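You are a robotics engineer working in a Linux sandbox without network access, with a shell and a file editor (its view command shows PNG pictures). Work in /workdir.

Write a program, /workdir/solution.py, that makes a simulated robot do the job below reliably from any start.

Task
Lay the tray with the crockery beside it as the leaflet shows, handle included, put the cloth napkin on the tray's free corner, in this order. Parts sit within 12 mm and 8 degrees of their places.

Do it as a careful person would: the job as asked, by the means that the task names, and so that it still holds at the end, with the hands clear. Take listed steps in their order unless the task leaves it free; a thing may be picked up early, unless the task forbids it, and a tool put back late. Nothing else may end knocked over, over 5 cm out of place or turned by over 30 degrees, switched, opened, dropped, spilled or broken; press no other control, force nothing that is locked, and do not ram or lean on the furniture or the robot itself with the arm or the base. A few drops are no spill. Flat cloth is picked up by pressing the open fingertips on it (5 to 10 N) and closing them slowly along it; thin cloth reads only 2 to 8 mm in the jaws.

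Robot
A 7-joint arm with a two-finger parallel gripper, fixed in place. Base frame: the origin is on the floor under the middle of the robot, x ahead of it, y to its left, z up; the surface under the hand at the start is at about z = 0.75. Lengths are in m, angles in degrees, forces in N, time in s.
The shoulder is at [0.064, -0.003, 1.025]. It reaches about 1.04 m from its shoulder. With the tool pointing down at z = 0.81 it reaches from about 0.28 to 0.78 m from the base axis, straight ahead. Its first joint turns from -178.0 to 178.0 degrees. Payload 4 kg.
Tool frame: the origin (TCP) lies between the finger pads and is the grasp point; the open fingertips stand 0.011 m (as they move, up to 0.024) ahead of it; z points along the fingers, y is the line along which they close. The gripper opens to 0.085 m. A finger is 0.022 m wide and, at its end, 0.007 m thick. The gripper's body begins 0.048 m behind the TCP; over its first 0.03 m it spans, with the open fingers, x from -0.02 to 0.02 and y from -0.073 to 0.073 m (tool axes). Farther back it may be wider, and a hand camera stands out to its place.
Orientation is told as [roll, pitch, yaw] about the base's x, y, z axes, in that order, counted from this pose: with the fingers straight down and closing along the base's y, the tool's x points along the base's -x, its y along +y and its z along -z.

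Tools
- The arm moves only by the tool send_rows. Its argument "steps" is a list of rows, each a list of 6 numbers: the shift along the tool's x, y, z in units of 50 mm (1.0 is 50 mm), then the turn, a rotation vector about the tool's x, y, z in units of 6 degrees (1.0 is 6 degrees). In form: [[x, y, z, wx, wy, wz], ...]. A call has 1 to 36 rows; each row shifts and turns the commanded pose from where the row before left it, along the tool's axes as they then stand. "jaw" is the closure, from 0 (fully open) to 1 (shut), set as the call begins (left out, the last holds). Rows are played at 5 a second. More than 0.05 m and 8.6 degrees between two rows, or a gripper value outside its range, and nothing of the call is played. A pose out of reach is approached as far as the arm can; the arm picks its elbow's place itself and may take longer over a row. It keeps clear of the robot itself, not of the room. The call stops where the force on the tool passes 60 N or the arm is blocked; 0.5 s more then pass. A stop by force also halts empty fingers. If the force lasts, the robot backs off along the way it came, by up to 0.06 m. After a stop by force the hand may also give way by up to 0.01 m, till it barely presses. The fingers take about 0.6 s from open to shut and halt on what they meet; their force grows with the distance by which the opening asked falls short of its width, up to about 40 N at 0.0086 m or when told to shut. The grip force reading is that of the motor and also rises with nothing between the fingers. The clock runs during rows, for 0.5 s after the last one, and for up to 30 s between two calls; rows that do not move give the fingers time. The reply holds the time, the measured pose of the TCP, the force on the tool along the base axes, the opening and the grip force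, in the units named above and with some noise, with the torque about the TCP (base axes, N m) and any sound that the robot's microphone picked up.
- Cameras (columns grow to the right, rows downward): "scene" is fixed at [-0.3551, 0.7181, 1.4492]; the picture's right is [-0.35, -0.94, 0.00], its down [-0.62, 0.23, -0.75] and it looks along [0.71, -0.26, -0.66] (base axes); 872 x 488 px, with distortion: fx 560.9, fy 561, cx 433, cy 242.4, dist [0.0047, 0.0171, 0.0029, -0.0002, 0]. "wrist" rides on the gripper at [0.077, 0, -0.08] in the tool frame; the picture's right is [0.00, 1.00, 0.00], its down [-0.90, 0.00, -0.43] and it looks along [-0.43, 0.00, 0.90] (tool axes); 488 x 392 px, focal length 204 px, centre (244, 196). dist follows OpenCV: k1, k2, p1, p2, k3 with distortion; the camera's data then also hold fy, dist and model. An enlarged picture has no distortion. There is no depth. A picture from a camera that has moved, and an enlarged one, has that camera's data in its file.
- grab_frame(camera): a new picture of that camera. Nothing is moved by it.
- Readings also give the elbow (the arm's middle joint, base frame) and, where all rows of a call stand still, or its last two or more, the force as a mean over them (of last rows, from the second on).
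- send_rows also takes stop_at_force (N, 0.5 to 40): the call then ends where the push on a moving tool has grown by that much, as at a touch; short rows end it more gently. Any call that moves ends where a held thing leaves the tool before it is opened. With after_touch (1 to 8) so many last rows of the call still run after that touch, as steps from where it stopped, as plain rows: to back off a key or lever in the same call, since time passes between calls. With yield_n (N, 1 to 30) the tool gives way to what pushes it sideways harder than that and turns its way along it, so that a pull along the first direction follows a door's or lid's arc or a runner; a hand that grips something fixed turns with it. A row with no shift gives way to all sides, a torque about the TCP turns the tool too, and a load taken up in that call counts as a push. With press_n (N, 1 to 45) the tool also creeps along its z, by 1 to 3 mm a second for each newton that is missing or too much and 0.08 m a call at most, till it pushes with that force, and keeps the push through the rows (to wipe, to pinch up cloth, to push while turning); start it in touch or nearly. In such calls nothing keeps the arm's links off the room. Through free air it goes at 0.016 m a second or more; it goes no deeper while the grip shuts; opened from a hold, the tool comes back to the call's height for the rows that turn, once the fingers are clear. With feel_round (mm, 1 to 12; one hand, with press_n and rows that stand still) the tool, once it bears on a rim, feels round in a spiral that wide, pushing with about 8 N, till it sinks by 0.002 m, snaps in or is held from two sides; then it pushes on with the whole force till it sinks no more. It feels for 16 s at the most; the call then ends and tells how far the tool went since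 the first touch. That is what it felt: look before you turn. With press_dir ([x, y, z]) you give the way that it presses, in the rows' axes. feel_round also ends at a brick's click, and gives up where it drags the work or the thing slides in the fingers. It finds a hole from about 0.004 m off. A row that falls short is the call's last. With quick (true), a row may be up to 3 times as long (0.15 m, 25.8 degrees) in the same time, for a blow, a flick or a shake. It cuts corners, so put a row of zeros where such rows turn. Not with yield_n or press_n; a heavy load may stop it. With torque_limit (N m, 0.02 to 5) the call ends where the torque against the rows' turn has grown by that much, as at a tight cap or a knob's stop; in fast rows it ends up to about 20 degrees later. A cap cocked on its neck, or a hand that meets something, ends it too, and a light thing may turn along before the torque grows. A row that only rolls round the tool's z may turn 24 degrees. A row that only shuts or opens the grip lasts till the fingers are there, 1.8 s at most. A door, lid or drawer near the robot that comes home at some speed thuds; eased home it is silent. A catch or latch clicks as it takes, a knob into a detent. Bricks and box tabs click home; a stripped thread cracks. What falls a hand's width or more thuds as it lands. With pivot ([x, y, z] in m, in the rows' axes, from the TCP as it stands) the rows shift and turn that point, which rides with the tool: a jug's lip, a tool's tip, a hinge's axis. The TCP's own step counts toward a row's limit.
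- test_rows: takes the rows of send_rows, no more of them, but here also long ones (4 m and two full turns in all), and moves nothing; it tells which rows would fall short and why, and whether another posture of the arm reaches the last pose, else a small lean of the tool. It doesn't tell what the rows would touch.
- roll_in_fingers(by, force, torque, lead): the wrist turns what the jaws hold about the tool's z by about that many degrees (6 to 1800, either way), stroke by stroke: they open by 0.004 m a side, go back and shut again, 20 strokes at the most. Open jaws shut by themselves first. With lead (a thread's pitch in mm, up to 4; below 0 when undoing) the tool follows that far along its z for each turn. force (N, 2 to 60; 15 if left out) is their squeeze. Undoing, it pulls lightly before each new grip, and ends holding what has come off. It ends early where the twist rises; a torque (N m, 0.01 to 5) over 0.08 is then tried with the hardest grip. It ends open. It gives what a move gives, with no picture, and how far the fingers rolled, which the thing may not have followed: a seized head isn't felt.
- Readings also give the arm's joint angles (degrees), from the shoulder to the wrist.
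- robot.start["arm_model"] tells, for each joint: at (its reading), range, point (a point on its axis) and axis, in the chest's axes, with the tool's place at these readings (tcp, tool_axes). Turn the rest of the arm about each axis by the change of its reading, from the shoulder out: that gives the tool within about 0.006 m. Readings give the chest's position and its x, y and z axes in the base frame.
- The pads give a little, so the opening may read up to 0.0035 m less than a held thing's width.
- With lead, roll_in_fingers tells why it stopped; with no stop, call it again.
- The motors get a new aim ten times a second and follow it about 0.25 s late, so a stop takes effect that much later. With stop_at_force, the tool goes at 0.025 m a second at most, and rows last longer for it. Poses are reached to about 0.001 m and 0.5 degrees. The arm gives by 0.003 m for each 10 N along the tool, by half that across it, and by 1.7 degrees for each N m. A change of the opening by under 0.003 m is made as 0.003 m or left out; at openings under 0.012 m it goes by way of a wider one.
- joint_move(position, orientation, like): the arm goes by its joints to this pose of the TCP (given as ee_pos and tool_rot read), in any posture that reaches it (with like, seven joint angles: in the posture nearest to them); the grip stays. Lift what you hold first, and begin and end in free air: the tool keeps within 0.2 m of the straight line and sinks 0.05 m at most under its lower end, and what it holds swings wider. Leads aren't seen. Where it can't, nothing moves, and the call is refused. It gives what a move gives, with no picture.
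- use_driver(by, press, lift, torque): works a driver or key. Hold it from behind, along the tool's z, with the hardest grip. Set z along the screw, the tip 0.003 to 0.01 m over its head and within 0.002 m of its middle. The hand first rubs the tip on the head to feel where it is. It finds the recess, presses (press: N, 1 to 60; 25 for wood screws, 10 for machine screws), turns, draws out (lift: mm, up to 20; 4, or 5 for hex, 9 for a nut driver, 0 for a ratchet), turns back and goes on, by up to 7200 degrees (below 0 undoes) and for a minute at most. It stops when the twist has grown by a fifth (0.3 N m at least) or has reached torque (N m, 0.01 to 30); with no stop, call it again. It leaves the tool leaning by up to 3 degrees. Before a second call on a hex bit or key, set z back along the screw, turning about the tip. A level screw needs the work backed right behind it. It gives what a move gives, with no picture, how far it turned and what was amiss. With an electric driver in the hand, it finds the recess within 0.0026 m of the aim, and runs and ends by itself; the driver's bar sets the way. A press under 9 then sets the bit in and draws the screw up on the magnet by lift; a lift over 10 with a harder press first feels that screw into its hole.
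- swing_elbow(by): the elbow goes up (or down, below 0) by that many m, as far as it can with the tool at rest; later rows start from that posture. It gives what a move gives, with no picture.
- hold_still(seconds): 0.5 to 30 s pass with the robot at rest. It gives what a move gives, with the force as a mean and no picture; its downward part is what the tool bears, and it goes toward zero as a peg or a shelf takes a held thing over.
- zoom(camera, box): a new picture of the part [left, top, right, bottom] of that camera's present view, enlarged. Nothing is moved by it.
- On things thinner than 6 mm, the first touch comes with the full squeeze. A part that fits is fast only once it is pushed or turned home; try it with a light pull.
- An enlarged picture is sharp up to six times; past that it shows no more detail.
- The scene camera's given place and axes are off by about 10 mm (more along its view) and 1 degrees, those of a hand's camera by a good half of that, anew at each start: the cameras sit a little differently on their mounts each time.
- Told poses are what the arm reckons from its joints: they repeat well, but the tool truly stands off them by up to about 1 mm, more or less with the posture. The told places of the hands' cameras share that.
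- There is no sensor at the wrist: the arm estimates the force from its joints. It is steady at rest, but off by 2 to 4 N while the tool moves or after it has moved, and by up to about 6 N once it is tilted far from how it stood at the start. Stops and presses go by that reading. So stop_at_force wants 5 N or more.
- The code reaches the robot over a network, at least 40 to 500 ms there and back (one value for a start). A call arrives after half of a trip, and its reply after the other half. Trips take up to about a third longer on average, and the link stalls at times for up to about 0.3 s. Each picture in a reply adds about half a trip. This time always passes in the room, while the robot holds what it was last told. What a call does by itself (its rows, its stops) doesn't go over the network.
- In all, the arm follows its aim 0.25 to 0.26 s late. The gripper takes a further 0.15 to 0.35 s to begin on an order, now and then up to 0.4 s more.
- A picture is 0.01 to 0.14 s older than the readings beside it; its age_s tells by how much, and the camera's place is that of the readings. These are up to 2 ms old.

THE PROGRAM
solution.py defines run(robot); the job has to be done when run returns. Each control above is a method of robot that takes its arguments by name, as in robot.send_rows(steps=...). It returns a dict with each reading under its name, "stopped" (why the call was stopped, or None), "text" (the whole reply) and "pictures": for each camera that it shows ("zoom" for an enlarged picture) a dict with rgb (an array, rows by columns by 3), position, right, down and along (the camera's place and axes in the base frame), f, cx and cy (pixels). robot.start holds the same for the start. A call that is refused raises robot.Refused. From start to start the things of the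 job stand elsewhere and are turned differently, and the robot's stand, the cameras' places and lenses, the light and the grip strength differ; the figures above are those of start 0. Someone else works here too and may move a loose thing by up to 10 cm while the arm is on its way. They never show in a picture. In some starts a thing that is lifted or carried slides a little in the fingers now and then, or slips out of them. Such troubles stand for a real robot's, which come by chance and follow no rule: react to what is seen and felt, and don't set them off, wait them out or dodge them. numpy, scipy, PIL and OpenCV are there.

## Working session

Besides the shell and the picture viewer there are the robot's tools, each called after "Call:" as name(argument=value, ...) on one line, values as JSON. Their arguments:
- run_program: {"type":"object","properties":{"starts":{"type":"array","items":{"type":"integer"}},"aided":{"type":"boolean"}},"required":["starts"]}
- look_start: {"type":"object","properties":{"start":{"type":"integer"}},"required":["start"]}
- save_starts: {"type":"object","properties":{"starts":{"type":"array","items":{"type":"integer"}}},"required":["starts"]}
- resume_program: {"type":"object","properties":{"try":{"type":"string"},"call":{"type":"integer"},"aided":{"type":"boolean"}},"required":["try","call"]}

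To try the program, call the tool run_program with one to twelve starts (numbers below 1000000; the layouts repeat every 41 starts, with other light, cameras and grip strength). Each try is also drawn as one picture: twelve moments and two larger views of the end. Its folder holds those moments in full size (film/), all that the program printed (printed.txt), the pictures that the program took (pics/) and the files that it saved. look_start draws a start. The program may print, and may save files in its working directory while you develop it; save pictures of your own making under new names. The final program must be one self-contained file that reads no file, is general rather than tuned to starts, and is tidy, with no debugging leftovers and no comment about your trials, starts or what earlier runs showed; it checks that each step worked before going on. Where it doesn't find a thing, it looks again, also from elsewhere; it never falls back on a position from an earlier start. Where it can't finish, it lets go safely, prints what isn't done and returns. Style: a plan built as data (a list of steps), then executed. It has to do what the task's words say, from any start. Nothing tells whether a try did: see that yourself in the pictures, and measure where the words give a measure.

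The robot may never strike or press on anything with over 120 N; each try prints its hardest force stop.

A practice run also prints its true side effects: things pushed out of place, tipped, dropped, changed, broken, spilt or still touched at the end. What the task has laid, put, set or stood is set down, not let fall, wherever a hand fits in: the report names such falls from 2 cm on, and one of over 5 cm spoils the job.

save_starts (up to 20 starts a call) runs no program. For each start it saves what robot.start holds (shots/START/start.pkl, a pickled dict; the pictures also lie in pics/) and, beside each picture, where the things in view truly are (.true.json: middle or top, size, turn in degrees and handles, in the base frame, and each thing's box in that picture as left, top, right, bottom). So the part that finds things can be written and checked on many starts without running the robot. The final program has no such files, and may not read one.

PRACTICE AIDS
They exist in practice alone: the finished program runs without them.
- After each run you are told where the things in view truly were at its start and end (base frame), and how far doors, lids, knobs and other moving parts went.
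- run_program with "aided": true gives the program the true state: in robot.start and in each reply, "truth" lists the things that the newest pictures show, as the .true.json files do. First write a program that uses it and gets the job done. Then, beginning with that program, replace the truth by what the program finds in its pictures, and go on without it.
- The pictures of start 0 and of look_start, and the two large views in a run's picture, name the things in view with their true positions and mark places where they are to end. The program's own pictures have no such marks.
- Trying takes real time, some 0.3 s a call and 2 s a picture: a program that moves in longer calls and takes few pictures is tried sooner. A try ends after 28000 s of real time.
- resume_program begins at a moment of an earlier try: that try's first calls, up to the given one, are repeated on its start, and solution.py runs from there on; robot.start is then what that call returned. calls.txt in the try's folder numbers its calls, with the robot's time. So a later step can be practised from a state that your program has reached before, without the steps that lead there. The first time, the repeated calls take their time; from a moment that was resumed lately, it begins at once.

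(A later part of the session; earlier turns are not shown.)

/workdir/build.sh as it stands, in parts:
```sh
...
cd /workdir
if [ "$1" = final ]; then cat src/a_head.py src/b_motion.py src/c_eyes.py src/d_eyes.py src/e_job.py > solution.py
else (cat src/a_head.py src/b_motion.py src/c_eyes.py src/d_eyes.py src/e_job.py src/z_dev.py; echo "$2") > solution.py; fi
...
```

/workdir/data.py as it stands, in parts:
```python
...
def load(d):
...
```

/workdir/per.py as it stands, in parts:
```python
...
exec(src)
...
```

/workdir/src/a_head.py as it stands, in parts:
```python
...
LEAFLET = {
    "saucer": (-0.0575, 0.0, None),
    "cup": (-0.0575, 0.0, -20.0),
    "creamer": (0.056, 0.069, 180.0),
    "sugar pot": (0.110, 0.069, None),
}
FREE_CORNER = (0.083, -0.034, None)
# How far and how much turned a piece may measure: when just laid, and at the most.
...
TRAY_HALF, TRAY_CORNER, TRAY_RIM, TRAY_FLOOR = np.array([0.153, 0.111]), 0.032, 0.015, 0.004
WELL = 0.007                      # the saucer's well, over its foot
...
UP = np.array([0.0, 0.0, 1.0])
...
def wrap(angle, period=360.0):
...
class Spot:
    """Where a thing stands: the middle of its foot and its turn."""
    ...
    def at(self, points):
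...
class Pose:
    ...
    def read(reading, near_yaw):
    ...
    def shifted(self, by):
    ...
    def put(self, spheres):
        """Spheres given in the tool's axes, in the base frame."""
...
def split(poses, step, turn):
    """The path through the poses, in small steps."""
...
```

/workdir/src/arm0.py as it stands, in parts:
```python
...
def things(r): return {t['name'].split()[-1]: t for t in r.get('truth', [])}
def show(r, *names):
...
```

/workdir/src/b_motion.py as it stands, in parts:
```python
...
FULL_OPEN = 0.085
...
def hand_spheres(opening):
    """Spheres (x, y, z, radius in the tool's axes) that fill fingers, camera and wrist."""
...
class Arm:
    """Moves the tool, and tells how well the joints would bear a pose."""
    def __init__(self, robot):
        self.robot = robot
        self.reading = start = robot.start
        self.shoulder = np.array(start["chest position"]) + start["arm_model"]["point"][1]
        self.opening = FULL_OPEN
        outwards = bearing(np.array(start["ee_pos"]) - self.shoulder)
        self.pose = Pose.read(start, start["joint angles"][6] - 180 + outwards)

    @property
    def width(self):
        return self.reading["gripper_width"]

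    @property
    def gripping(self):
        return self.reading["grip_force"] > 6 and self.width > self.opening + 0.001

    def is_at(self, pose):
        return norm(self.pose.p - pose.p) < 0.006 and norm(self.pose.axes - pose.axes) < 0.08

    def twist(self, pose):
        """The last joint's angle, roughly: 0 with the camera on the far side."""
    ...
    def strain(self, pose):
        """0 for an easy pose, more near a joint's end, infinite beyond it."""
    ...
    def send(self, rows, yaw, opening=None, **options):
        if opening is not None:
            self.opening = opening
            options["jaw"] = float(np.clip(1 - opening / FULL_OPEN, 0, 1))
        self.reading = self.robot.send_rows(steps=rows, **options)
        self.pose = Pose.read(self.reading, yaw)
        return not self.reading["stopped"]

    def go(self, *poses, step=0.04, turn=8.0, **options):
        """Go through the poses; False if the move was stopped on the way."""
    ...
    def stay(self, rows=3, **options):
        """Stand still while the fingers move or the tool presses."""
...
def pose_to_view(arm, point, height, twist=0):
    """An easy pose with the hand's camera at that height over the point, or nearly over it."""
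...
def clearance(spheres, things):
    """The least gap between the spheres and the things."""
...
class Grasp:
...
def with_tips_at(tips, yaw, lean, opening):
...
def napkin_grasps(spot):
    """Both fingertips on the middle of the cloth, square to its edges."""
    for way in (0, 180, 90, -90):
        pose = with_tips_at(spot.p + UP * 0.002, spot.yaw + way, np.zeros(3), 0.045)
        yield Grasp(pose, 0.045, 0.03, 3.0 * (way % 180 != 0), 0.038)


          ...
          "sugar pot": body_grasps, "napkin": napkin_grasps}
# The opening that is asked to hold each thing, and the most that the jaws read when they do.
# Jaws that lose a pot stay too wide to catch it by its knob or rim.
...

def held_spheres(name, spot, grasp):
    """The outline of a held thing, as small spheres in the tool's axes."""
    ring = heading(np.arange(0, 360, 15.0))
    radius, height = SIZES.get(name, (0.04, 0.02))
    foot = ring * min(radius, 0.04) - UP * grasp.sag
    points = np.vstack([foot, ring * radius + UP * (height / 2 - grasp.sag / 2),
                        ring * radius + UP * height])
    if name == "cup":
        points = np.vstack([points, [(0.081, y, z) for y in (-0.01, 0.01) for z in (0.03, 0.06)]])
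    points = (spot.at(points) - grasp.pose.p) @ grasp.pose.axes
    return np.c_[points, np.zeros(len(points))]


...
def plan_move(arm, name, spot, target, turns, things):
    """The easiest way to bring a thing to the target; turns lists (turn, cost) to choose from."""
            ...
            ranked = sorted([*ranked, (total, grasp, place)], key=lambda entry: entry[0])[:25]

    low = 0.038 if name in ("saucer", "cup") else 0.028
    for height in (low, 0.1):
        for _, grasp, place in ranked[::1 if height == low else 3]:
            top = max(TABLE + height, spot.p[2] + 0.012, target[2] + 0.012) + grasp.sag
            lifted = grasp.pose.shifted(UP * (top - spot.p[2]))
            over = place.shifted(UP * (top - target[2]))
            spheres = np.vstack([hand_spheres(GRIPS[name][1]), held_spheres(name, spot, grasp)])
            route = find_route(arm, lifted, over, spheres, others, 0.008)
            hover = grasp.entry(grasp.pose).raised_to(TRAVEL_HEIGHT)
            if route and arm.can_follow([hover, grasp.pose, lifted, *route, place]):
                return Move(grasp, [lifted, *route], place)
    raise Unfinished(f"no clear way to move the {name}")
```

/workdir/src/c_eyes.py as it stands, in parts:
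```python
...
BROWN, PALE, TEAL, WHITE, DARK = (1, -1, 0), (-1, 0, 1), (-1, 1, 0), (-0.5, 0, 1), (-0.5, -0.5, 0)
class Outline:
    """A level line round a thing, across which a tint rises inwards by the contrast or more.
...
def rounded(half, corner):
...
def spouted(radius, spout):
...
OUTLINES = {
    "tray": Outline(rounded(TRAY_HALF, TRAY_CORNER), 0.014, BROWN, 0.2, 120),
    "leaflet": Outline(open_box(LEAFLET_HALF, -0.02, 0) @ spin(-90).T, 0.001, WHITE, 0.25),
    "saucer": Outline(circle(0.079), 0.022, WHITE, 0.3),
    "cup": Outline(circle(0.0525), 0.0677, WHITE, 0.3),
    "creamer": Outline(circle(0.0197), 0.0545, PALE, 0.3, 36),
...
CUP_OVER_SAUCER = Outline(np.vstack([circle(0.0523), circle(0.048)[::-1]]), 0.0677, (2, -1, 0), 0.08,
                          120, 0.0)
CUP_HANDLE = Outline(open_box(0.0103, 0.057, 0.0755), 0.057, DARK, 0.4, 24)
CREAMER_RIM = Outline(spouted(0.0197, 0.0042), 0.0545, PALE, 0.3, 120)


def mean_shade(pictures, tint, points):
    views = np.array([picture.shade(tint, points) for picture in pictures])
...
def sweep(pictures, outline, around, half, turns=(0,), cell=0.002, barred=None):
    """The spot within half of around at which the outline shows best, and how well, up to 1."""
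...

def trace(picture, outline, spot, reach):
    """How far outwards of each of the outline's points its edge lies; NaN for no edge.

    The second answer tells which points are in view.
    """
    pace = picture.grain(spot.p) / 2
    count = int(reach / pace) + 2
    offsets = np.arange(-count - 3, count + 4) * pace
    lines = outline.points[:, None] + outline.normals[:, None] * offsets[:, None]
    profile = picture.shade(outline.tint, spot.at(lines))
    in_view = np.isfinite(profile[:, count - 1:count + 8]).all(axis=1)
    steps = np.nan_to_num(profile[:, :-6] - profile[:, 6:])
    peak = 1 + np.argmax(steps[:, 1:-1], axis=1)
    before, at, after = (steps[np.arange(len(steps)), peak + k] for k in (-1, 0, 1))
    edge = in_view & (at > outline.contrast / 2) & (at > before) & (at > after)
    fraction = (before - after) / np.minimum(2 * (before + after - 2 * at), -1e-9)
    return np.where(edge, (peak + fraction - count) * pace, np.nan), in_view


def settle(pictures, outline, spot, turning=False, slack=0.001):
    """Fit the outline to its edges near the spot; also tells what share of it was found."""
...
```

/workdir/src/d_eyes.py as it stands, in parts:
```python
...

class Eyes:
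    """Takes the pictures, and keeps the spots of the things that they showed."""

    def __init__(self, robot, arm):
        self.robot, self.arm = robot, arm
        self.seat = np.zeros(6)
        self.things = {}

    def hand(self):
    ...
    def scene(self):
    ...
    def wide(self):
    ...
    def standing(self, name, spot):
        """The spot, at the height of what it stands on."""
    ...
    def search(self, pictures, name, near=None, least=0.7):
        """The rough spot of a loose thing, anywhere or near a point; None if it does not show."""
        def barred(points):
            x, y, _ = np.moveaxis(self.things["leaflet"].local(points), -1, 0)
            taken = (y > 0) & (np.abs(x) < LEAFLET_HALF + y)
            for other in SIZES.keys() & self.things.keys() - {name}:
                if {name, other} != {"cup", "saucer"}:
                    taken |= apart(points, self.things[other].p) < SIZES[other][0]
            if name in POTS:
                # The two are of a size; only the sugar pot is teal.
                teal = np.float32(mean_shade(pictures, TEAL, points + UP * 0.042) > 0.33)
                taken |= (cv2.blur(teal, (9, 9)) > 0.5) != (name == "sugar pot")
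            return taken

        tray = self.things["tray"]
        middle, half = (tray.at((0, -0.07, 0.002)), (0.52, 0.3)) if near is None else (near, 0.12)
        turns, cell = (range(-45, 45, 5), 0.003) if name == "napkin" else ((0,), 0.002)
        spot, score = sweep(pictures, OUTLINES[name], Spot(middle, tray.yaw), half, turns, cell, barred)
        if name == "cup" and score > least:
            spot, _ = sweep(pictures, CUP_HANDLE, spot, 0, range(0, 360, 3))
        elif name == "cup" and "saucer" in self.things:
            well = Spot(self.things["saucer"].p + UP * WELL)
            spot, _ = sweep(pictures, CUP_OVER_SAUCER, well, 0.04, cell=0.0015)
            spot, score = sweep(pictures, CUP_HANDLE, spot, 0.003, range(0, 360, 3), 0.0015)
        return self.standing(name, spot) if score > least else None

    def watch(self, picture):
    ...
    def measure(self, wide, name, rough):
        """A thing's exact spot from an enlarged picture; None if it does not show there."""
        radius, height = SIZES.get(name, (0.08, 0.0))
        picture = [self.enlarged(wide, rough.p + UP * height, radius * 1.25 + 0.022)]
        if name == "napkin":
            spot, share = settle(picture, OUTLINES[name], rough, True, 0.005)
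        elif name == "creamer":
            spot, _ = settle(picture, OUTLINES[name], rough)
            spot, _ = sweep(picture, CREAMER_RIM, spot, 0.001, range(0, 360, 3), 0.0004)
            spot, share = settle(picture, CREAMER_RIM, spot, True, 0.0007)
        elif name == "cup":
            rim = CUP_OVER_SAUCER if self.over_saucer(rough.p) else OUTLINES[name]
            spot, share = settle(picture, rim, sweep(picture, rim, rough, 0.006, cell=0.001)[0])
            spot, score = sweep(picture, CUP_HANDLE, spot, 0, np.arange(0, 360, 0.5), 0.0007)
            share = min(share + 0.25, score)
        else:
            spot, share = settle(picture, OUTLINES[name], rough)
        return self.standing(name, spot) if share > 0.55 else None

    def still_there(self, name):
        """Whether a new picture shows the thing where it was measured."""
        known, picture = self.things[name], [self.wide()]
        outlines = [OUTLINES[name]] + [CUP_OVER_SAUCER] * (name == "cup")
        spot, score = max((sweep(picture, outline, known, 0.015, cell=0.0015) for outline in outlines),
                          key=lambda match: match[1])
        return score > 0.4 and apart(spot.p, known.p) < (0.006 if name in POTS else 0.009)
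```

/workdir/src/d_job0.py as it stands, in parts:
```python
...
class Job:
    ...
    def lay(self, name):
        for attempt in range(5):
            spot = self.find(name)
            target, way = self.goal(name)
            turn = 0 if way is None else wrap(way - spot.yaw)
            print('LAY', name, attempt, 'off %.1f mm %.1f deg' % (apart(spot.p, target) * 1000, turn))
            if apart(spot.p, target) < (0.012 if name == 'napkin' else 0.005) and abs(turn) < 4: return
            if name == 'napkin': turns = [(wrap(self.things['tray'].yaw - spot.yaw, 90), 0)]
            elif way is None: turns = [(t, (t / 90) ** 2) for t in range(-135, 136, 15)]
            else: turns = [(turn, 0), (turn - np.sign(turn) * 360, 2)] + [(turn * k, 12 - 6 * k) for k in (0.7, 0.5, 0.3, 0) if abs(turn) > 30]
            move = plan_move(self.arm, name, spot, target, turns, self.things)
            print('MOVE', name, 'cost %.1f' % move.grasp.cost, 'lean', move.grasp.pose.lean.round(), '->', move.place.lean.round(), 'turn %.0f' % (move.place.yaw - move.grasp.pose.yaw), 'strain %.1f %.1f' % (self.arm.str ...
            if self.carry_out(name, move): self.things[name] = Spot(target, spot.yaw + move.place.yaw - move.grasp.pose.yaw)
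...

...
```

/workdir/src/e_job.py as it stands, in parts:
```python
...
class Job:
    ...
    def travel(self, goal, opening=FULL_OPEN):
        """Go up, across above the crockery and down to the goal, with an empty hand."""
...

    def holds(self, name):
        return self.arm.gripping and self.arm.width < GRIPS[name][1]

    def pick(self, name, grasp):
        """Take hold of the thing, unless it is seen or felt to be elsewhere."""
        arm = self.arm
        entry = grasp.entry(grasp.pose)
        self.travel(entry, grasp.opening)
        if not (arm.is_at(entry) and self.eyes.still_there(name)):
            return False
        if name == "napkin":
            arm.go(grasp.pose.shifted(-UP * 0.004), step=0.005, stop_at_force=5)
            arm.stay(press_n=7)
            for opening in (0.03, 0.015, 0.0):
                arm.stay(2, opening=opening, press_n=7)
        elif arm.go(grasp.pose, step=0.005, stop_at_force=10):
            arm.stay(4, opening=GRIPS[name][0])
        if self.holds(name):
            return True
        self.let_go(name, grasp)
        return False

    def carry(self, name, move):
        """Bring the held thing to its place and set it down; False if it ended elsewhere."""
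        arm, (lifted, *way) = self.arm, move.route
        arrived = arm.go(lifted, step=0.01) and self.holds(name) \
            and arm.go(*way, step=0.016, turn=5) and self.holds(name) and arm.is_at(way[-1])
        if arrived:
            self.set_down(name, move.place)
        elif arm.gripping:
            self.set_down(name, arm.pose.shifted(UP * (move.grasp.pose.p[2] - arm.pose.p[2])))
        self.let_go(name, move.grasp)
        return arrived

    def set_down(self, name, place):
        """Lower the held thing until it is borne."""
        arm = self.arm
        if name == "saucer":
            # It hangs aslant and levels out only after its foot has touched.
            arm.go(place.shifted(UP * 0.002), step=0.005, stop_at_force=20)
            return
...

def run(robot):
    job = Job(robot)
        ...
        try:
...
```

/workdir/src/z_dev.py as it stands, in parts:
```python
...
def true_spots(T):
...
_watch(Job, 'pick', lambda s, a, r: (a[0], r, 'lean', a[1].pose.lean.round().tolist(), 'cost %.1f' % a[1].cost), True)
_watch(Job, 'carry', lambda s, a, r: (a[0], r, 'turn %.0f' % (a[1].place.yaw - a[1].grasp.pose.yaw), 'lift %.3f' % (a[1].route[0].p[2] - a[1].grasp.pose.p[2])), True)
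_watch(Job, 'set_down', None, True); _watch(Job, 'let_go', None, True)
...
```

```bash
cd /workdir && for s in 13 1 8; do echo == $s; grep -E "^(SURVEY|PICK|CARRY|STILL|MEASURE F|REFUSED)|STOP|EXTRA|true|TEST|^FIND" runs/017_start$s/trace.txt | grep -v napkin | sed 's/ tray \[.*//; s/ q \[[^]]*\]//' | cut -c1-170 | awk 'NR>3' | head -62; done
```

```text
== 13
FIND cup [0.2798, 0.6891, 0.75] 86.3 err 0.5 mm 0.3 deg off 557.0 mm -150.5 deg
FIND saucer [0.6812, 0.303, 0.75] -44.2 err 2.0 mm 0.0 deg off 323.5 mm 0.0 deg
STILL_THERE ('saucer', np.True_)
PICK ('saucer', True, 'lean', [0.0, 56.0, 0.0], 'cost 0.0')
     true saucer [0.683, 0.304, 0.762] -> [0.682, 0.301, 0.806] yaw 129.0 -> 129.0 tilt 14 @ carry saucer
     true saucer [0.682, 0.301, 0.806] -> [0.446, 0.519, 0.808] yaw 129.0 -> 159.0 tilt 14 @ carry saucer
     true saucer [0.446, 0.519, 0.808] -> [0.446, 0.524, 0.767] yaw 159.0 -> 158.0 tilt 3 @ set_down saucer
     true saucer [0.446, 0.524, 0.767] -> [0.446, 0.523, 0.765] yaw 158.0 -> 158.0 tilt 0 @ let_go saucer
CARRY ('saucer', np.True_, 'turn 30', 'lift 0.062')
FIND saucer [0.4451, 0.5233, 0.754] -44.2 err 1.0 mm 0.0 deg off 1.4 mm 0.0 deg
FIND cup [0.2799, 0.6895, 0.75] 86.8 err 0.1 mm 0.8 deg off 234.3 mm -151.0 deg
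STILL_THERE ('cup', np.True_)
PICK ('cup', True, 'lean', [-11.0, 6.0, 0.0], 'cost 0.5')
     true cup [0.28, 0.703, 0.785] -> [0.277, 0.705, 0.819] yaw 88.0 -> 90.0 tilt 2 @ carry cup
     true cup [0.277, 0.705, 0.819] -> [0.455, 0.512, 0.819] yaw 90.0 -> -61.0 tilt 2 @ carry cup
49 set_down cup t=110 n=8 [0.4125, 0.5604, 0.8373] F [-2.3, 0.0, -0.1] w 0.0056 g 20.5 STOP stopped in row 8: the force on the tool changed by as much a 
     true cup [0.455, 0.512, 0.819] -> [0.455, 0.512, 0.797] yaw -61.0 -> -61.0 tilt 2 @ set_down cup
50 set_down cup t=111 n=3 [0.4126, 0.5606, 0.8371] F [-1.2, -0.3, -0.2] w 0.0056 g 21.7 STOP stopped in row 3: the force on the tool changed by as much a 
     true cup [0.455, 0.512, 0.797] -> [0.457, 0.512, 0.796] yaw -61.0 -> -58.0 tilt 0 @ let_go cup
CARRY ('cup', np.True_, 'turn -151', 'lift 0.038')
FIND cup [0.4481, 0.5248, 0.761] -58.0 err 1.3 mm 0.0 deg off 3.3 mm -6.2 deg
STILL_THERE ('cup', np.True_)
PICK ('cup', True, 'lean', [7.0, -4.0, 0.0], 'cost 0.0')
     true cup [0.457, 0.513, 0.796] -> [0.457, 0.514, 0.823] yaw -57.0 -> -57.0 tilt 0 @ carry cup
     true cup [0.457, 0.514, 0.823] -> [0.453, 0.511, 0.824] yaw -57.0 -> -63.0 tilt 1 @ carry cup
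65 set_down cup t=136 n=8 [0.4048, 0.55, 0.8316] F [-1.2, 0.3, -0.4] w 0.0065 g 21.2 STOP stopped in row 8: the force on the tool changed by as much a 
     true cup [0.453, 0.511, 0.824] -> [0.452, 0.51, 0.796] yaw -63.0 -> -64.0 tilt 0 @ set_down cup
CARRY ('cup', np.True_, 'turn -6', 'lift 0.027')
FIND cup [0.4447, 0.5232, 0.761] -63.5 err 1.0 mm 0.5 deg off 0.4 mm -0.7 deg
FIND creamer [0.1485, 0.5521, 0.75] 126.9 err 1.1 mm -0.1 deg off 428.9 mm 8.9 deg
STILL_THERE ('creamer', np.True_)
PICK ('creamer', True, 'lean', [10.0, 3.0, 0.0], 'cost 0.3')
     true creamer [0.149, 0.552, 0.777] -> [0.15, 0.553, 0.805] yaw -53.0 -> -53.0 tilt 0 @ carry creamer
     true creamer [0.15, 0.553, 0.805] -> [0.556, 0.466, 0.803] yaw -53.0 -> -45.0 tilt 0 @ carry creamer
     true creamer [0.556, 0.466, 0.803] -> [0.573, 0.492, 0.804] yaw -45.0 -> -44.0 tilt 0 @ carry creamer
84 set_down creamer t=174 n=7 [0.572, 0.4926, 0.7933] F [-1.1, 0.7, 2.9] w 0.0413 g 22.1 STOP stopped in row 7: the force on the tool changed by as much a 
     true creamer [0.573, 0.492, 0.804] -> [0.575, 0.494, 0.781] yaw -44.0 -> -49.0 tilt 0 @ set_down creamer
CARRY ('creamer', np.True_, 'turn 9', 'lift 0.028')
FIND creamer [0.573, 0.4927, 0.754] 130.6 err 1.1 mm 0.6 deg off 0.4 mm 5.1 deg
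STILL_THERE ('creamer', np.True_)
PICK ('creamer', True, 'lean', [9.0, 5.0, 0.0], 'cost 0.3')
     true creamer [0.574, 0.493, 0.781] -> [0.574, 0.492, 0.803] yaw -49.0 -> -49.0 tilt 0 @ carry creamer
     true creamer [0.574, 0.492, 0.803] -> [0.574, 0.493, 0.804] yaw -49.0 -> -44.0 tilt 0 @ carry creamer
99 set_down creamer t=198 n=7 [0.5722, 0.4925, 0.7942] F [-1.6, -1.2, 3.0] w 0.0408 g 22.1 STOP stopped in row 7: the force on the tool changed by as much a 
     true creamer [0.574, 0.493, 0.804] -> [0.575, 0.494, 0.781] yaw -44.0 -> -44.0 tilt 0 @ set_down creamer
CARRY ('creamer', np.True_, 'turn 5', 'lift 0.024')
FIND creamer [0.5732, 0.4933, 0.754] 136.3 err 1.9 mm 0.3 deg off 0.3 mm -0.5 deg
FIND sugar pot [0.5009, 0.209, 0.75] -44.2 err 1.1 mm 0.0 deg off 270.2 mm 0.0 deg
     true pot [0.502, 0.209, 0.778] -> [0.446, 0.199, 0.778] yaw -61.0 -> -57.0 tilt 0 @ pick sugar pot
     true pot [0.446, 0.199, 0.778] -> [0.419, 0.194, 0.778] yaw -57.0 -> -56.0 tilt 0 @ pick sugar pot
STILL_THERE ('sugar pot', False)
PICK ('sugar pot', False, 'lean', [10.0, -3.0, 0.0], 'cost 0.3')
FIND sugar pot [0.4176, 0.1942, 0.75] -44.2 err 1.4 mm 0.0 deg off 325.5 mm 0.0 deg
STILL_THERE ('sugar pot', np.True_)
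PICK ('sugar pot', True, 'lean', [10.0, -3.0, 0.0], 'cost 0.3')
     true pot [0.419, 0.194, 0.778] -> [0.419, 0.194, 0.806] yaw -56.0 -> -56.0 tilt 1 @ carry sugar pot
     true pot [0.419, 0.194, 0.806] -> [0.614, 0.456, 0.807] yaw -56.0 -> -56.0 tilt 1 @ carry sugar pot
     true pot [0.614, 0.456, 0.807] -> [0.614, 0.456, 0.782] yaw -56.0 -> -56.0 tilt 1 @ set_down sugar pot
CARRY ('sugar pot', np.True_, 'turn 0', 'lift 0.028')
FIND sugar pot [0.6127, 0.456, 0.754] -44.2 err 1.3 mm 0.0 deg off 1.0 mm 0.0 deg
FIND saucer [0.4451, 0.5234, 0.754] -44.2 err 1.0 mm 0.0 deg off 1.5 mm 0.0 deg
FIND cup [0.4445, 0.5232, 0.761] -64.0 err 1.1 mm 0.0 deg off 0.6 mm -0.2 deg
== 1
FIND cup [0.1861, 0.7546, 0.75] -77.1 err 2.0 mm 0.9 deg off 560.2 mm 13.5 deg
FIND saucer [0.637, 0.4031, 0.75] -43.6 err 2.1 mm -0.0 deg off 324.9 mm 0.0 deg
STILL_THERE ('saucer', np.True_)
PICK ('saucer', True, 'lean', [-14.0, 54.0, 0.0], 'cost 0.0')
     true saucer [0.637, 0.402, 0.763] -> [0.636, 0.399, 0.805] yaw -64.0 -> -64.0 tilt 14 @ carry saucer
     true saucer [0.636, 0.399, 0.805] -> [0.375, 0.591, 0.811] yaw -64.0 -> -49.0 tilt 13 @ carry saucer
     true saucer [0.375, 0.591, 0.811] -> [0.376, 0.592, 0.768] yaw -49.0 -> -48.0 tilt 4 @ set_down saucer
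     true saucer [0.376, 0.592, 0.768] -> [0.376, 0.591, 0.765] yaw -48.0 -> -48.0 tilt 0 @ let_go saucer
CARRY ('saucer', np.True_, 'turn 15', 'lift 0.062')
FIND saucer [0.3754, 0.5921, 0.754] -43.6 err 1.2 mm -0.0 deg off 2.2 mm 0.0 deg
FIND cup [0.1862, 0.7548, 0.75] -77.6 err 1.9 mm 0.4 deg off 249.5 mm 14.0 deg
STILL_THERE ('cup', np.True_)
     true cup [0.191, 0.74, 0.784] -> [0.191, 0.743, 0.785] yaw -78.0 -> -74.0 tilt 2 @ pick cup
PICK ('cup', True, 'lean', [2.0, 13.0, 0.0], 'cost 0.6')
     true cup [0.191, 0.743, 0.785] -> [0.19, 0.742, 0.823] yaw -74.0 -> -74.0 tilt 1 @ carry cup
     true cup [0.19, 0.742, 0.823] -> [0.384, 0.581, 0.823] yaw -74.0 -> -60.0 tilt 2 @ carry cup
55 set_down cup t=98 n=8 [0.3392, 0.56, 0.8329] F [-0.8, -1.0, -1.1] w 0.0059 g 40.4 STOP stopped in row 8: the force on the tool changed by as much a 
     true cup [0.384, 0.581, 0.823] -> [0.383, 0.581, 0.796] yaw -60.0 -> -60.0 tilt 1 @ set_down cup
CARRY ('cup', np.True_, 'turn 14', 'lift 0.038')
FIND cup [0.3744, 0.5948, 0.761] -59.5 err 1.8 mm 0.5 deg off 2.9 mm -4.1 deg
STILL_THERE ('cup', np.True_)
PICK ('cup', True, 'lean', [8.0, -2.0, 0.0], 'cost 0.1')
     true cup [0.383, 0.581, 0.796] -> [0.382, 0.582, 0.824] yaw -60.0 -> -60.0 tilt 0 @ carry cup
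     true cup [0.382, 0.582, 0.824] -> [0.384, 0.579, 0.823] yaw -60.0 -> -64.0 tilt 0 @ carry cup
     true cup [0.384, 0.579, 0.823] -> [0.384, 0.579, 0.796] yaw -64.0 -> -64.0 tilt 1 @ set_down cup
CARRY ('cup', np.True_, 'turn -4', 'lift 0.027')
FIND cup [0.376, 0.5929, 0.761] -64.0 err 2.1 mm 1.0 deg off 1.0 mm 0.4 deg
FIND creamer [0.0611, 0.6513, 0.75] 130.9 err 1.9 mm 1.9 deg off 450.9 mm 5.5 deg
STILL_THERE ('creamer', np.True_)
PICK ('creamer', True, 'lean', [9.0, 5.0, 0.0], 'cost 0.3')
     true creamer [0.063, 0.651, 0.777] -> [0.062, 0.652, 0.804] yaw -51.0 -> -51.0 tilt 1 @ carry creamer
     true creamer [0.062, 0.652, 0.804] -> [0.486, 0.523, 0.805] yaw -51.0 -> -45.0 tilt 0 @ carry creamer
     true creamer [0.486, 0.523, 0.805] -> [0.505, 0.565, 0.805] yaw -45.0 -> -45.0 tilt 1 @ carry creamer
     true creamer [0.505, 0.565, 0.805] -> [0.506, 0.566, 0.781] yaw -45.0 -> -45.0 tilt 0 @ set_down creamer
CARRY ('creamer', np.True_, 'turn 6', 'lift 0.028')
FIND creamer [0.5035, 0.5669, 0.754] 136.3 err 2.4 mm 1.3 deg off 1.5 mm 0.1 deg
FIND sugar pot [0.4524, 0.2778, 0.75] -43.6 err 2.0 mm -0.0 deg off 266.2 mm 0.0 deg
STILL_THERE ('sugar pot', np.True_)
PICK ('sugar pot', True, 'lean', [7.0, 4.0, 0.0], 'cost 1.3')
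     true pot [0.452, 0.276, 0.778] -> [0.453, 0.277, 0.807] yaw -81.0 -> -81.0 tilt 0 @ carry sugar pot
     true pot [0.453, 0.277, 0.807] -> [0.544, 0.525, 0.805] yaw -81.0 -> -82.0 tilt 1 @ carry sugar pot
     true pot [0.544, 0.525, 0.805] -> [0.544, 0.527, 0.782] yaw -82.0 -> -82.0 tilt 1 @ set_down sugar pot
CARRY ('sugar pot', np.True_, 'turn 0', 'lift 0.028')
FIND sugar pot [0.543, 0.5287, 0.754] -43.6 err 2.0 mm -0.0 deg off 0.5 mm 0.0 deg
FIND saucer [0.3754, 0.5921, 0.754] -43.6 err 1.3 mm -0.0 deg off 2.1 mm 0.0 deg
FIND cup [0.376, 0.5932, 0.761] -64.0 err 2.1 mm 1.0 deg off 1.2 mm 0.4 deg
FIND creamer [0.5038, 0.5665, 0.754] 136.5 err 1.9 mm 1.5 deg off 1.0 mm -0.1 deg
FIND sugar pot [0.5429, 0.5284, 0.754] -43.6 err 1.8 mm -0.0 deg off 0.2 mm 0.0 deg
FIND saucer [0.3754, 0.5923, 0.754] -43.6 err 1.5 mm -0.0 deg off 2.0 mm 0.0 deg
FIND cup [0.3762, 0.593, 0.761] -63.5 err 1.9 mm 1.5 deg off 1.1 mm -0.1 deg
FIND creamer [0.5037, 0.5668, 0.754] 136.4 err 1.5 mm 1.4 deg off 1.3 mm -0.0 deg
FIND sugar pot [0.5429, 0.5287, 0.754] -43.6 err 2.1 mm -0.0 deg off 0.5 mm 0.0 deg
== 8
FIND cup [0.134, 0.7315, 0.75] 175.4 err 1.6 mm 0.4 deg off 546.0 mm 120.0 deg
FIND saucer [0.552, 0.3832, 0.75] -44.6 err 1.3 mm -0.0 deg off 324.9 mm 0.0 deg
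STILL_THERE ('saucer', np.True_)
PICK ('saucer', True, 'lean', [-28.0, 48.0, 0.0], 'cost 0.0')
     true saucer [0.551, 0.385, 0.762] -> [0.553, 0.382, 0.807] yaw -46.0 -> -46.0 tilt 14 @ carry saucer
     true saucer [0.553, 0.382, 0.807] -> [0.307, 0.594, 0.81] yaw -46.0 -> -46.0 tilt 13 @ carry saucer
     true saucer [0.307, 0.594, 0.81] -> [0.305, 0.594, 0.767] yaw -46.0 -> -47.0 tilt 4 @ set_down saucer
     true saucer [0.305, 0.594, 0.767] -> [0.305, 0.594, 0.765] yaw -47.0 -> -46.0 tilt 0 @ let_go saucer
CARRY ('saucer', np.True_, 'turn 0', 'lift 0.062')
FIND saucer [0.3065, 0.5937, 0.754] -44.6 err 1.5 mm -0.0 deg off 2.6 mm 0.0 deg
FIND cup [0.1341, 0.7314, 0.75] 175.4 err 1.7 mm 0.4 deg off 220.7 mm 120.0 deg
STILL_THERE ('cup', np.True_)
     true cup [0.118, 0.733, 0.784] -> [0.121, 0.733, 0.785] yaw 175.0 -> 171.0 tilt 1 @ pick cup
PICK ('cup', True, 'lean', [12.0, 4.0, 0.0], 'cost 0.6')
     true cup [0.121, 0.733, 0.785] -> [0.12, 0.725, 0.807] yaw 171.0 -> 170.0 tilt 17 @ carry cup
     true cup [0.12, 0.725, 0.807] -> [0.309, 0.584, 0.817] yaw 170.0 -> -71.0 tilt 4 @ carry cup
51 set_down cup t=107 n=8 [0.3549, 0.6023, 0.8364] F [1.9, 0.0, -3.5] w 0.006 g 35.5 STOP stopped in row 8: the force on the tool changed by as much a 
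     true cup [0.309, 0.584, 0.817] -> [0.31, 0.584, 0.796] yaw -71.0 -> -71.0 tilt 3 @ set_down cup
52 set_down cup t=109 n=2 [0.3551, 0.6022, 0.8363] F [1.2, 0.0, -3.5] w 0.006 g 35.4 STOP stopped in row 2: the force on the tool changed by as much a 
     true cup [0.31, 0.584, 0.796] -> [0.309, 0.586, 0.796] yaw -70.0 -> -72.0 tilt 0 @ let_go cup
CARRY ('cup', np.True_, 'turn 120', 'lift 0.038')
FIND cup [0.3061, 0.5993, 0.761] -72.5 err 1.7 mm -0.5 deg off 5.7 mm 7.9 deg
STILL_THERE ('cup', np.True_)
PICK ('cup', True, 'lean', [7.0, -4.0, 0.0], 'cost 0.1')
     true cup [0.311, 0.586, 0.796] -> [0.31, 0.585, 0.824] yaw -71.0 -> -71.0 tilt 1 @ carry cup
     true cup [0.31, 0.585, 0.824] -> [0.313, 0.579, 0.823] yaw -71.0 -> -63.0 tilt 1 @ carry cup
     true cup [0.313, 0.579, 0.823] -> [0.314, 0.582, 0.796] yaw -63.0 -> -63.0 tilt 1 @ set_down cup
CARRY ('cup', np.True_, 'turn 8', 'lift 0.027')
FIND cup [0.3083, 0.594, 0.761] -64.0 err 0.6 mm 0.0 deg off 1.8 mm -0.6 deg
FIND creamer [0.0159, 0.6452, 0.75] 139.3 err 2.0 mm 1.3 deg off 425.4 mm -3.9 deg
STILL_THERE ('creamer', np.True_)
PICK ('creamer', True, 'lean', [0.0, -0.0, 0.0], 'cost 0.0')
     true creamer [0.015, 0.644, 0.777] -> [0.015, 0.644, 0.805] yaw -41.0 -> -41.0 tilt 1 @ carry creamer
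     true creamer [0.015, 0.644, 0.805] -> [0.417, 0.52, 0.805] yaw -41.0 -> -45.0 tilt 1 @ carry creamer
     true creamer [0.417, 0.52, 0.805] -> [0.433, 0.563, 0.806] yaw -45.0 -> -45.0 tilt 1 @ carry creamer
     true creamer [0.433, 0.563, 0.806] -> [0.433, 0.562, 0.781] yaw -45.0 -> -45.0 tilt 0 @ set_down creamer
CARRY ('creamer', np.True_, 'turn -4', 'lift 0.028')
FIND creamer [0.4345, 0.5608, 0.754] 134.1 err 1.9 mm -0.9 deg off 2.2 mm 1.3 deg
FIND sugar pot [0.364, 0.2422, 0.75] -44.6 err 1.3 mm -0.0 deg off 302.3 mm 0.0 deg
STILL_THERE ('sugar pot', np.True_)
PICK ('sugar pot', True, 'lean', [9.0, -5.0, 0.0], 'cost 0.3')
     true pot [0.363, 0.243, 0.778] -> [0.362, 0.244, 0.806] yaw -69.0 -> -69.0 tilt 0 @ carry sugar pot
     true pot [0.362, 0.244, 0.806] -> [0.469, 0.526, 0.805] yaw -69.0 -> -54.0 tilt 1 @ carry sugar pot
     true pot [0.469, 0.526, 0.805] -> [0.471, 0.525, 0.782] yaw -54.0 -> -54.0 tilt 0 @ set_down sugar pot
CARRY ('sugar pot', np.True_, 'turn 15', 'lift 0.028')
FIND sugar pot [0.4726, 0.5241, 0.754] -44.6 err 1.8 mm -0.0 deg off 1.0 mm 0.0 deg
FIND saucer [0.3061, 0.5935, 0.754] -44.6 err 1.3 mm -0.0 deg off 2.2 mm 0.0 deg
FIND cup [0.3084, 0.5941, 0.761] -64.0 err 0.7 mm 0.0 deg off 2.3 mm -0.6 deg
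FIND creamer [0.4344, 0.561, 0.754] 134.1 err 1.7 mm -0.9 deg off 1.9 mm 1.3 deg
FIND sugar pot [0.4722, 0.5243, 0.754] -44.6 err 1.4 mm -0.0 deg off 0.6 mm 0.0 deg
```

```bash
cd /workdir && grep -n -A12 "true cup \[0.118" runs/017_start8/trace.txt | cut -c1-220; grep -B3 "true cup \[0.118" runs/017_start8/trace.txt | cut -c1-220; grep -E "carry cup" runs/017_start13/trace.txt | cut -c1-200
```

```text
63:     true cup [0.118, 0.733, 0.784] -> [0.121, 0.733, 0.785] yaw 175.0 -> 171.0 tilt 1 @ pick cup
64-PICK ('cup', True, 'lean', [12.0, 4.0, 0.0], 'cost 0.6')
65-49 carry cup t=98 n=4 [0.1175, 0.6859, 0.8592] F [1.9, -0.1, -3.9] w 0.0108 g 6.4 q [92, 58, 6, 46, 6, 70, -111]  
66-     true cup [0.121, 0.733, 0.785] -> [0.12, 0.725, 0.807] yaw 171.0 -> 170.0 tilt 17 @ carry cup
67-50 carry cup t=105 n=29 [0.3542, 0.6017, 0.8576] F [1.8, 1.5, -4.4] w 0.006 g 34.9 q [46, 61, -33, 49, 16, 71, 32]  
68-     true cup [0.12, 0.725, 0.807] -> [0.309, 0.584, 0.817] yaw 170.0 -> -71.0 tilt 4 @ carry cup
69-51 set_down cup t=107 n=8 [0.3549, 0.6023, 0.8364] F [1.9, 0.0, -3.5] w 0.006 g 35.5 q [47, 62, -32, 49, 17, 69, 32] STOP stopped in row 8: the force on the tool changed by as much a 
70-     true cup [0.309, 0.584, 0.817] -> [0.31, 0.584, 0.796] yaw -71.0 -> -71.0 tilt 3 @ set_down cup
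71-52 set_down cup t=109 n=2 [0.3551, 0.6022, 0.8363] F [1.2, 0.0, -3.5] w 0.006 g 35.4 q [46, 62, -32, 50, 17, 69, 32] STOP stopped in row 2: the force on the tool changed by as much a 
72-53 let_go cup t=111 n=4 [0.3548, 0.6018, 0.8359] F [1.7, -0.2, -0.7] w 0.032 g 0.0 q [46, 62, -32, 50, 17, 68, 32]  
73-     true cup [0.31, 0.584, 0.796] -> [0.309, 0.586, 0.796] yaw -70.0 -> -72.0 tilt 0 @ let_go cup
74-54 let_go cup t=113 n=5 [0.3619, 0.5953, 0.8799] F [2.2, 2.8, -0.3] w 0.032 g 0.0 q [46, 59, -32, 47, 16, 74, 33]  
75-CARRY ('cup', np.True_, 'turn 120', 'lift 0.038')
STILL_THERE ('cup', np.True_)
47 pick cup t=94 n=9 [0.1175, 0.6848, 0.8212] F [-0.1, 1.2, -0.3] w 0.0324 g 0.1 q [93, 60, 6, 49, 6, 66, -112]  
48 pick cup t=96 n=4 [0.1174, 0.6847, 0.8214] F [-0.9, 1.5, -0.8] w 0.0064 g 35.9 q [93, 60, 6, 48, 6, 66, -111]  
     true cup [0.118, 0.733, 0.784] -> [0.121, 0.733, 0.785] yaw 175.0 -> 171.0 tilt 1 @ pick cup
47 carry cup t=99 n=4 [0.2897, 0.6423, 0.8594] F [-0.6, 0.6, -3.4] w 0.0056 g 21.2 q [52, 66, -42, 40, 26, 79, 114]  
     true cup [0.28, 0.703, 0.785] -> [0.277, 0.705, 0.819] yaw 88.0 -> 90.0 tilt 2 @ carry cup
48 carry cup t=107 n=36 [0.4125, 0.5602, 0.8591] F [-1.3, 0.9, -1.8] w 0.0056 g 21.2 q [59, 53, -8, 59, 20, 62, -31]  
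     true cup [0.277, 0.705, 0.819] -> [0.455, 0.512, 0.819] yaw 90.0 -> -61.0 tilt 2 @ carry cup
63 carry cup t=131 n=3 [0.4053, 0.548, 0.8588] F [-0.3, 0.4, -3.8] w 0.0065 g 22.0 q [56, 56, -14, 51, 20, 73, -8]  
     true cup [0.457, 0.513, 0.796] -> [0.457, 0.514, 0.823] yaw -57.0 -> -57.0 tilt 0 @ carry cup
64 carry cup t=133 n=2 [0.4044, 0.5506, 0.8591] F [-0.5, 1.2, -2.8] w 0.0065 g 21.7 q [57, 57, -12, 49, 19, 75, -13]  
     true cup [0.457, 0.514, 0.823] -> [0.453, 0.511, 0.824] yaw -57.0 -> -63.0 tilt 1 @ carry cup
```

```bash
cd /workdir && grep -h " w 0.00[012]" runs/01[3-9]_start*/{trace,printed}.txt 2>/dev/null | cut -c1-160 | head -5; python3 - <<'EOF'
s=open('src/a_head.py').read()
s=s.replace("FREE_CORNER = (0.083, -0.034, None)","FREE_CORNER = (0.083, -0.032, None)")
open('src/a_head.py','w').write(s)

s=open('src/b_motion.py').read()
s=s.replace('''    @property
    def gripping(self):
        return self.reading["grip_force"] > 6 and self.width > self.opening + 0.001

''','')
s=s.replace('''        self.opening = FULL_OPEN
''','')
s=s.replace('''            self.opening = opening
''','')
s=s.replace('''    """Both fingertips on the middle of the cloth, square to its edges."""
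    for way in (0, 180, 90, -90):
        pose = with_tips_at(spot.p + UP * 0.002, spot.yaw + way, np.zeros(3), 0.045)
        yield Grasp(pose, 0.045, 0.03, 3.0 * (way % 180 != 0), 0.038)
''','''    """Fingertips wide apart on the cloth, so that the flaps left hanging cannot tuck under."""
    for way in (0, 180, 90, -90):
        pose = with_tips_at(spot.p + UP * 0.002, spot.yaw + way, np.zeros(3), 0.075)
        yield Grasp(pose, 0.075, 0.03, 6.0 * (way % 180 != 0), 0.03)
''')
a=s.index('# The opening that is asked'); b=s.index('def held_spheres')
s=s[:a]+'''# The opening that is asked to hold each thing, and the least and the most that the jaws then read.
# Jaws that lose a pot stay too wide to catch it by its knob or rim.
GRIPS = {"saucer": (0.0, 0.002, 0.014), "cup": (0.0, 0.002, 0.014), "napkin": (0.0, 0.0018, 0.02),
         "creamer": (0.03, 0.035, 0.049), "sugar pot": (0.034, 0.038, 0.052)}


'''+s[b:]
s=s.replace("hand_spheres(GRIPS[name][1])","hand_spheres(GRIPS[name][2])")
open('src/b_motion.py','w').write(s)

s=open('src/c_eyes.py').read()
s=s.replace('''CREAMER_RIM = Outline(spouted(0.0197, 0.0042), 0.0545, PALE, 0.3, 120)
''','''CREAMER_RIM = Outline(spouted(0.0197, 0.0042), 0.0545, PALE, 0.3, 120)
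RUMPLED_NAPKINS = [Outline(rounded(half, 0.01), 0.008, WHITE, 0.3) for half in
                   itertools.combinations_with_replacement((0.054, 0.044, 0.034, 0.024), 2)][1:-1]
''')
s=s.replace('''def trace(picture''','''def sweep_all(pictures, outlines, *where, **how):
    """The spot, the score and the outline of the best match among several outlines."""
    matches = [(*sweep(pictures, outline, *where, **how), outline) for outline in outlines]
    return max(matches, key=lambda match: match[1])


def trace(picture''')
open('src/c_eyes.py','w').write(s)

s=open('src/d_eyes.py').read()
s=s.replace('''        return self.standing(name, spot) if score > least else None
''','''        elif name == "napkin" and score <= least and near is None and name in self.things:
            spot, score, _ = sweep_all(pictures, RUMPLED_NAPKINS, self.things[name], 0.12,
                                       range(0, 180, 10), 0.004, barred)
        return self.standing(name, spot) if score > least else None
''')
s=s.replace('''            spot, share = settle(picture, OUTLINES[name], rough, True, 0.005)
''','''            spot, _, outline = sweep_all(picture, shapes(name), rough, 0.006, cell=0.003)
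            spot, share = settle(picture, outline, spot, True, 0.005)
''')
a=s.index('        known, picture = self.things[name]'); b=s.index('        return score > 0.4')
s=s[:a]+'''        known = self.things[name]
        spot, score, _ = sweep_all([self.wide()], shapes(name), known, 0.015, cell=0.0015)
'''+s[b:]
s=s.replace('''class Eyes:''','''def shapes(name):
    """All the outlines that a thing may show."""
    return [OUTLINES[name], *{"cup": [CUP_OVER_SAUCER], "napkin": RUMPLED_NAPKINS}.get(name, [])]


class Eyes:''')
open('src/d_eyes.py','w').write(s)

s=open('src/e_job.py').read()
a=s.index('    def holds(self'); b=s.index('def run(robot)')
s=s[:a]+'''    def holds(self, name):
        return self.arm.width > GRIPS[name][1]

    def holds_firmly(self, name, width):
        """Whether the jaws hold the thing, and it has not levered them apart from that width."""
        if self.arm.width > width + 0.002:
            self.arm.stay()
        return self.holds(name) and self.arm.width <= width + 0.002

    def pick(self, name, grasp):
        """Take hold of the thing, unless it is seen or felt to be elsewhere."""
        arm, (shut, _, most) = self.arm, GRIPS[name]
        entry = grasp.entry(grasp.pose)
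        self.travel(entry, grasp.opening)
        if not (arm.is_at(entry) and self.eyes.still_there(name)):
            return False
        if name == "napkin":
            arm.go(grasp.pose.shifted(-UP * 0.004), step=0.005, stop_at_force=5)
            arm.stay(press_n=7)
            for opening in np.linspace(grasp.opening, shut, 6)[1:]:
                arm.stay(2, opening=opening, press_n=7)
        elif arm.go(grasp.pose, step=0.005, stop_at_force=10):
            arm.stay(4, opening=shut)
        else:
            arm.go(entry, step=0.01)
            return False
        if self.holds(name) and arm.width < most:
            return True
        self.let_go(name, grasp)
        return False

    def carry(self, name, move):
        """Bring the held thing to its place and set it down; False if it ended elsewhere."""
        arm, width, (lifted, *way) = self.arm, self.arm.width, move.route
        arrived = arm.go(lifted, step=0.01) and self.holds_firmly(name, width) \\
            and arm.go(*way, step=0.016, turn=5) and self.holds(name) and arm.is_at(way[-1])
        if arrived:
            self.set_down(name, move.place)
        elif self.holds(name):
            self.set_down(name, arm.pose.shifted(UP * (move.grasp.pose.p[2] - arm.pose.p[2])))
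        self.let_go(name, move.grasp)
        return arrived

    def set_down(self, name, place):
        """Lower the held thing until it is borne."""
        arm = self.arm
        if name == "saucer":
            # It hangs aslant and levels out only after its foot has touched.
            arm.go(place.shifted(UP * 0.002), step=0.005, stop_at_force=20)
        elif name == "napkin":
            arm.go(place, step=0.004, stop_at_force=6)
        else:
            for force in (6, 10):
                arm.go(place.shifted(-UP * 0.003), step=0.004, stop_at_force=force)
                if arm.pose.p[2] < place.p[2] + 0.004 or not self.holds(name):
                    break

    def let_go(self, name, grasp):
        arm = self.arm
        if name == "napkin" and self.holds(name):
            # Opening under a light press spreads the gathered cloth out again.
            for opening in (0.02, 0.04, 0.055, 0.07, 0.078):
                arm.stay(3, opening=opening, press_n=4)
        else:
            arm.stay(4, opening=grasp.opening)
        arm.go(grasp.entry(arm.pose), step=0.01)


'''+s[b:]
open('src/e_job.py','w').write(s)
EOF
./build.sh dev; cat > t20.py <<'EOF'
from per import *
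import glob,json
class R:
    def test_rows(s,**k): return {}
for st in range(41):
    r=R(); r.start=pickle.load(open(f'shots/{st}/start.pkl','rb')); arm=Arm(r)
    J=json.load(open(glob.glob(f'shots/{st}/pics/*scene.true.json')[0])); J=J if isinstance(J,list) else J.get('things',J)
    T=true_spots({t['name'].split()[-1]:t for t in J}); tray=T['tray']
    for n,(x,y,w) in LEAFLET.items(): T[n]=Spot(tray.at((x,y,TRAY_FLOOR+WELL*(n=='cup'))),tray.yaw+(w or 0))
    nap=T['napkin']; tg=tray.at((0.083,-0.032,TRAY_FLOOR))
    arm.pose=pose_to_view(arm,nap.p,0.25)
    m=plan_move(arm,'napkin',nap,tg,[(wrap(tray.yaw-nap.yaw,90),0)],T)
    others={k:v for k,v in T.items() if k!='napkin'}
    g={k:round(1000*clearance(m.place.put(hand_spheres(0.078)),{k:v})) for k,v in others.items()}
    print(st,round(wrap(m.place.yaw-tray.yaw)),g,'lift %.3f'%(m.route[0].p[2]-m.grasp.pose.p[2]),'strain %.1f'%arm.strain(m.place))
EOF
python3 t20.py | awk 'NR<8 || NR==23 || NR==41'; python3 t20.py | cut -d' ' -f2 | sort | uniq -c
```

```text
0 -180 {'saucer': 51, 'cup': 35, 'creamer': 13, 'sugar pot': 12, 'tray': 23, 'leaflet': 106} lift 0.058 strain 0.0
1 -180 {'saucer': 51, 'cup': 35, 'creamer': 13, 'sugar pot': 12, 'tray': 23, 'leaflet': 106} lift 0.058 strain 0.0
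2 -180 {'saucer': 51, 'cup': 35, 'creamer': 13, 'sugar pot': 12, 'tray': 23, 'leaflet': 106} lift 0.058 strain 0.0
3 -180 {'saucer': 51, 'cup': 35, 'creamer': 13, 'sugar pot': 12, 'tray': 23, 'leaflet': 106} lift 0.058 strain 0.0
4 -180 {'saucer': 51, 'cup': 35, 'creamer': 13, 'sugar pot': 12, 'tray': 23, 'leaflet': 106} lift 0.058 strain 0.0
5 -180 {'saucer': 51, 'cup': 35, 'creamer': 13, 'sugar pot': 12, 'tray': 23, 'leaflet': 106} lift 0.058 strain 0.0
6 -180 {'saucer': 51, 'cup': 35, 'creamer': 13, 'sugar pot': 12, 'tray': 23, 'leaflet': 106} lift 0.058 strain 0.0
22 -180 {'saucer': 51, 'cup': 35, 'creamer': 13, 'sugar pot': 12, 'tray': 23, 'leaflet': 106} lift 0.058 strain 0.0
40 -180 {'saucer': 51, 'cup': 35, 'creamer': 13, 'sugar pot': 12, 'tray': 23, 'leaflet': 106} lift 0.058 strain 0.0
     39 -180
      2 180
```

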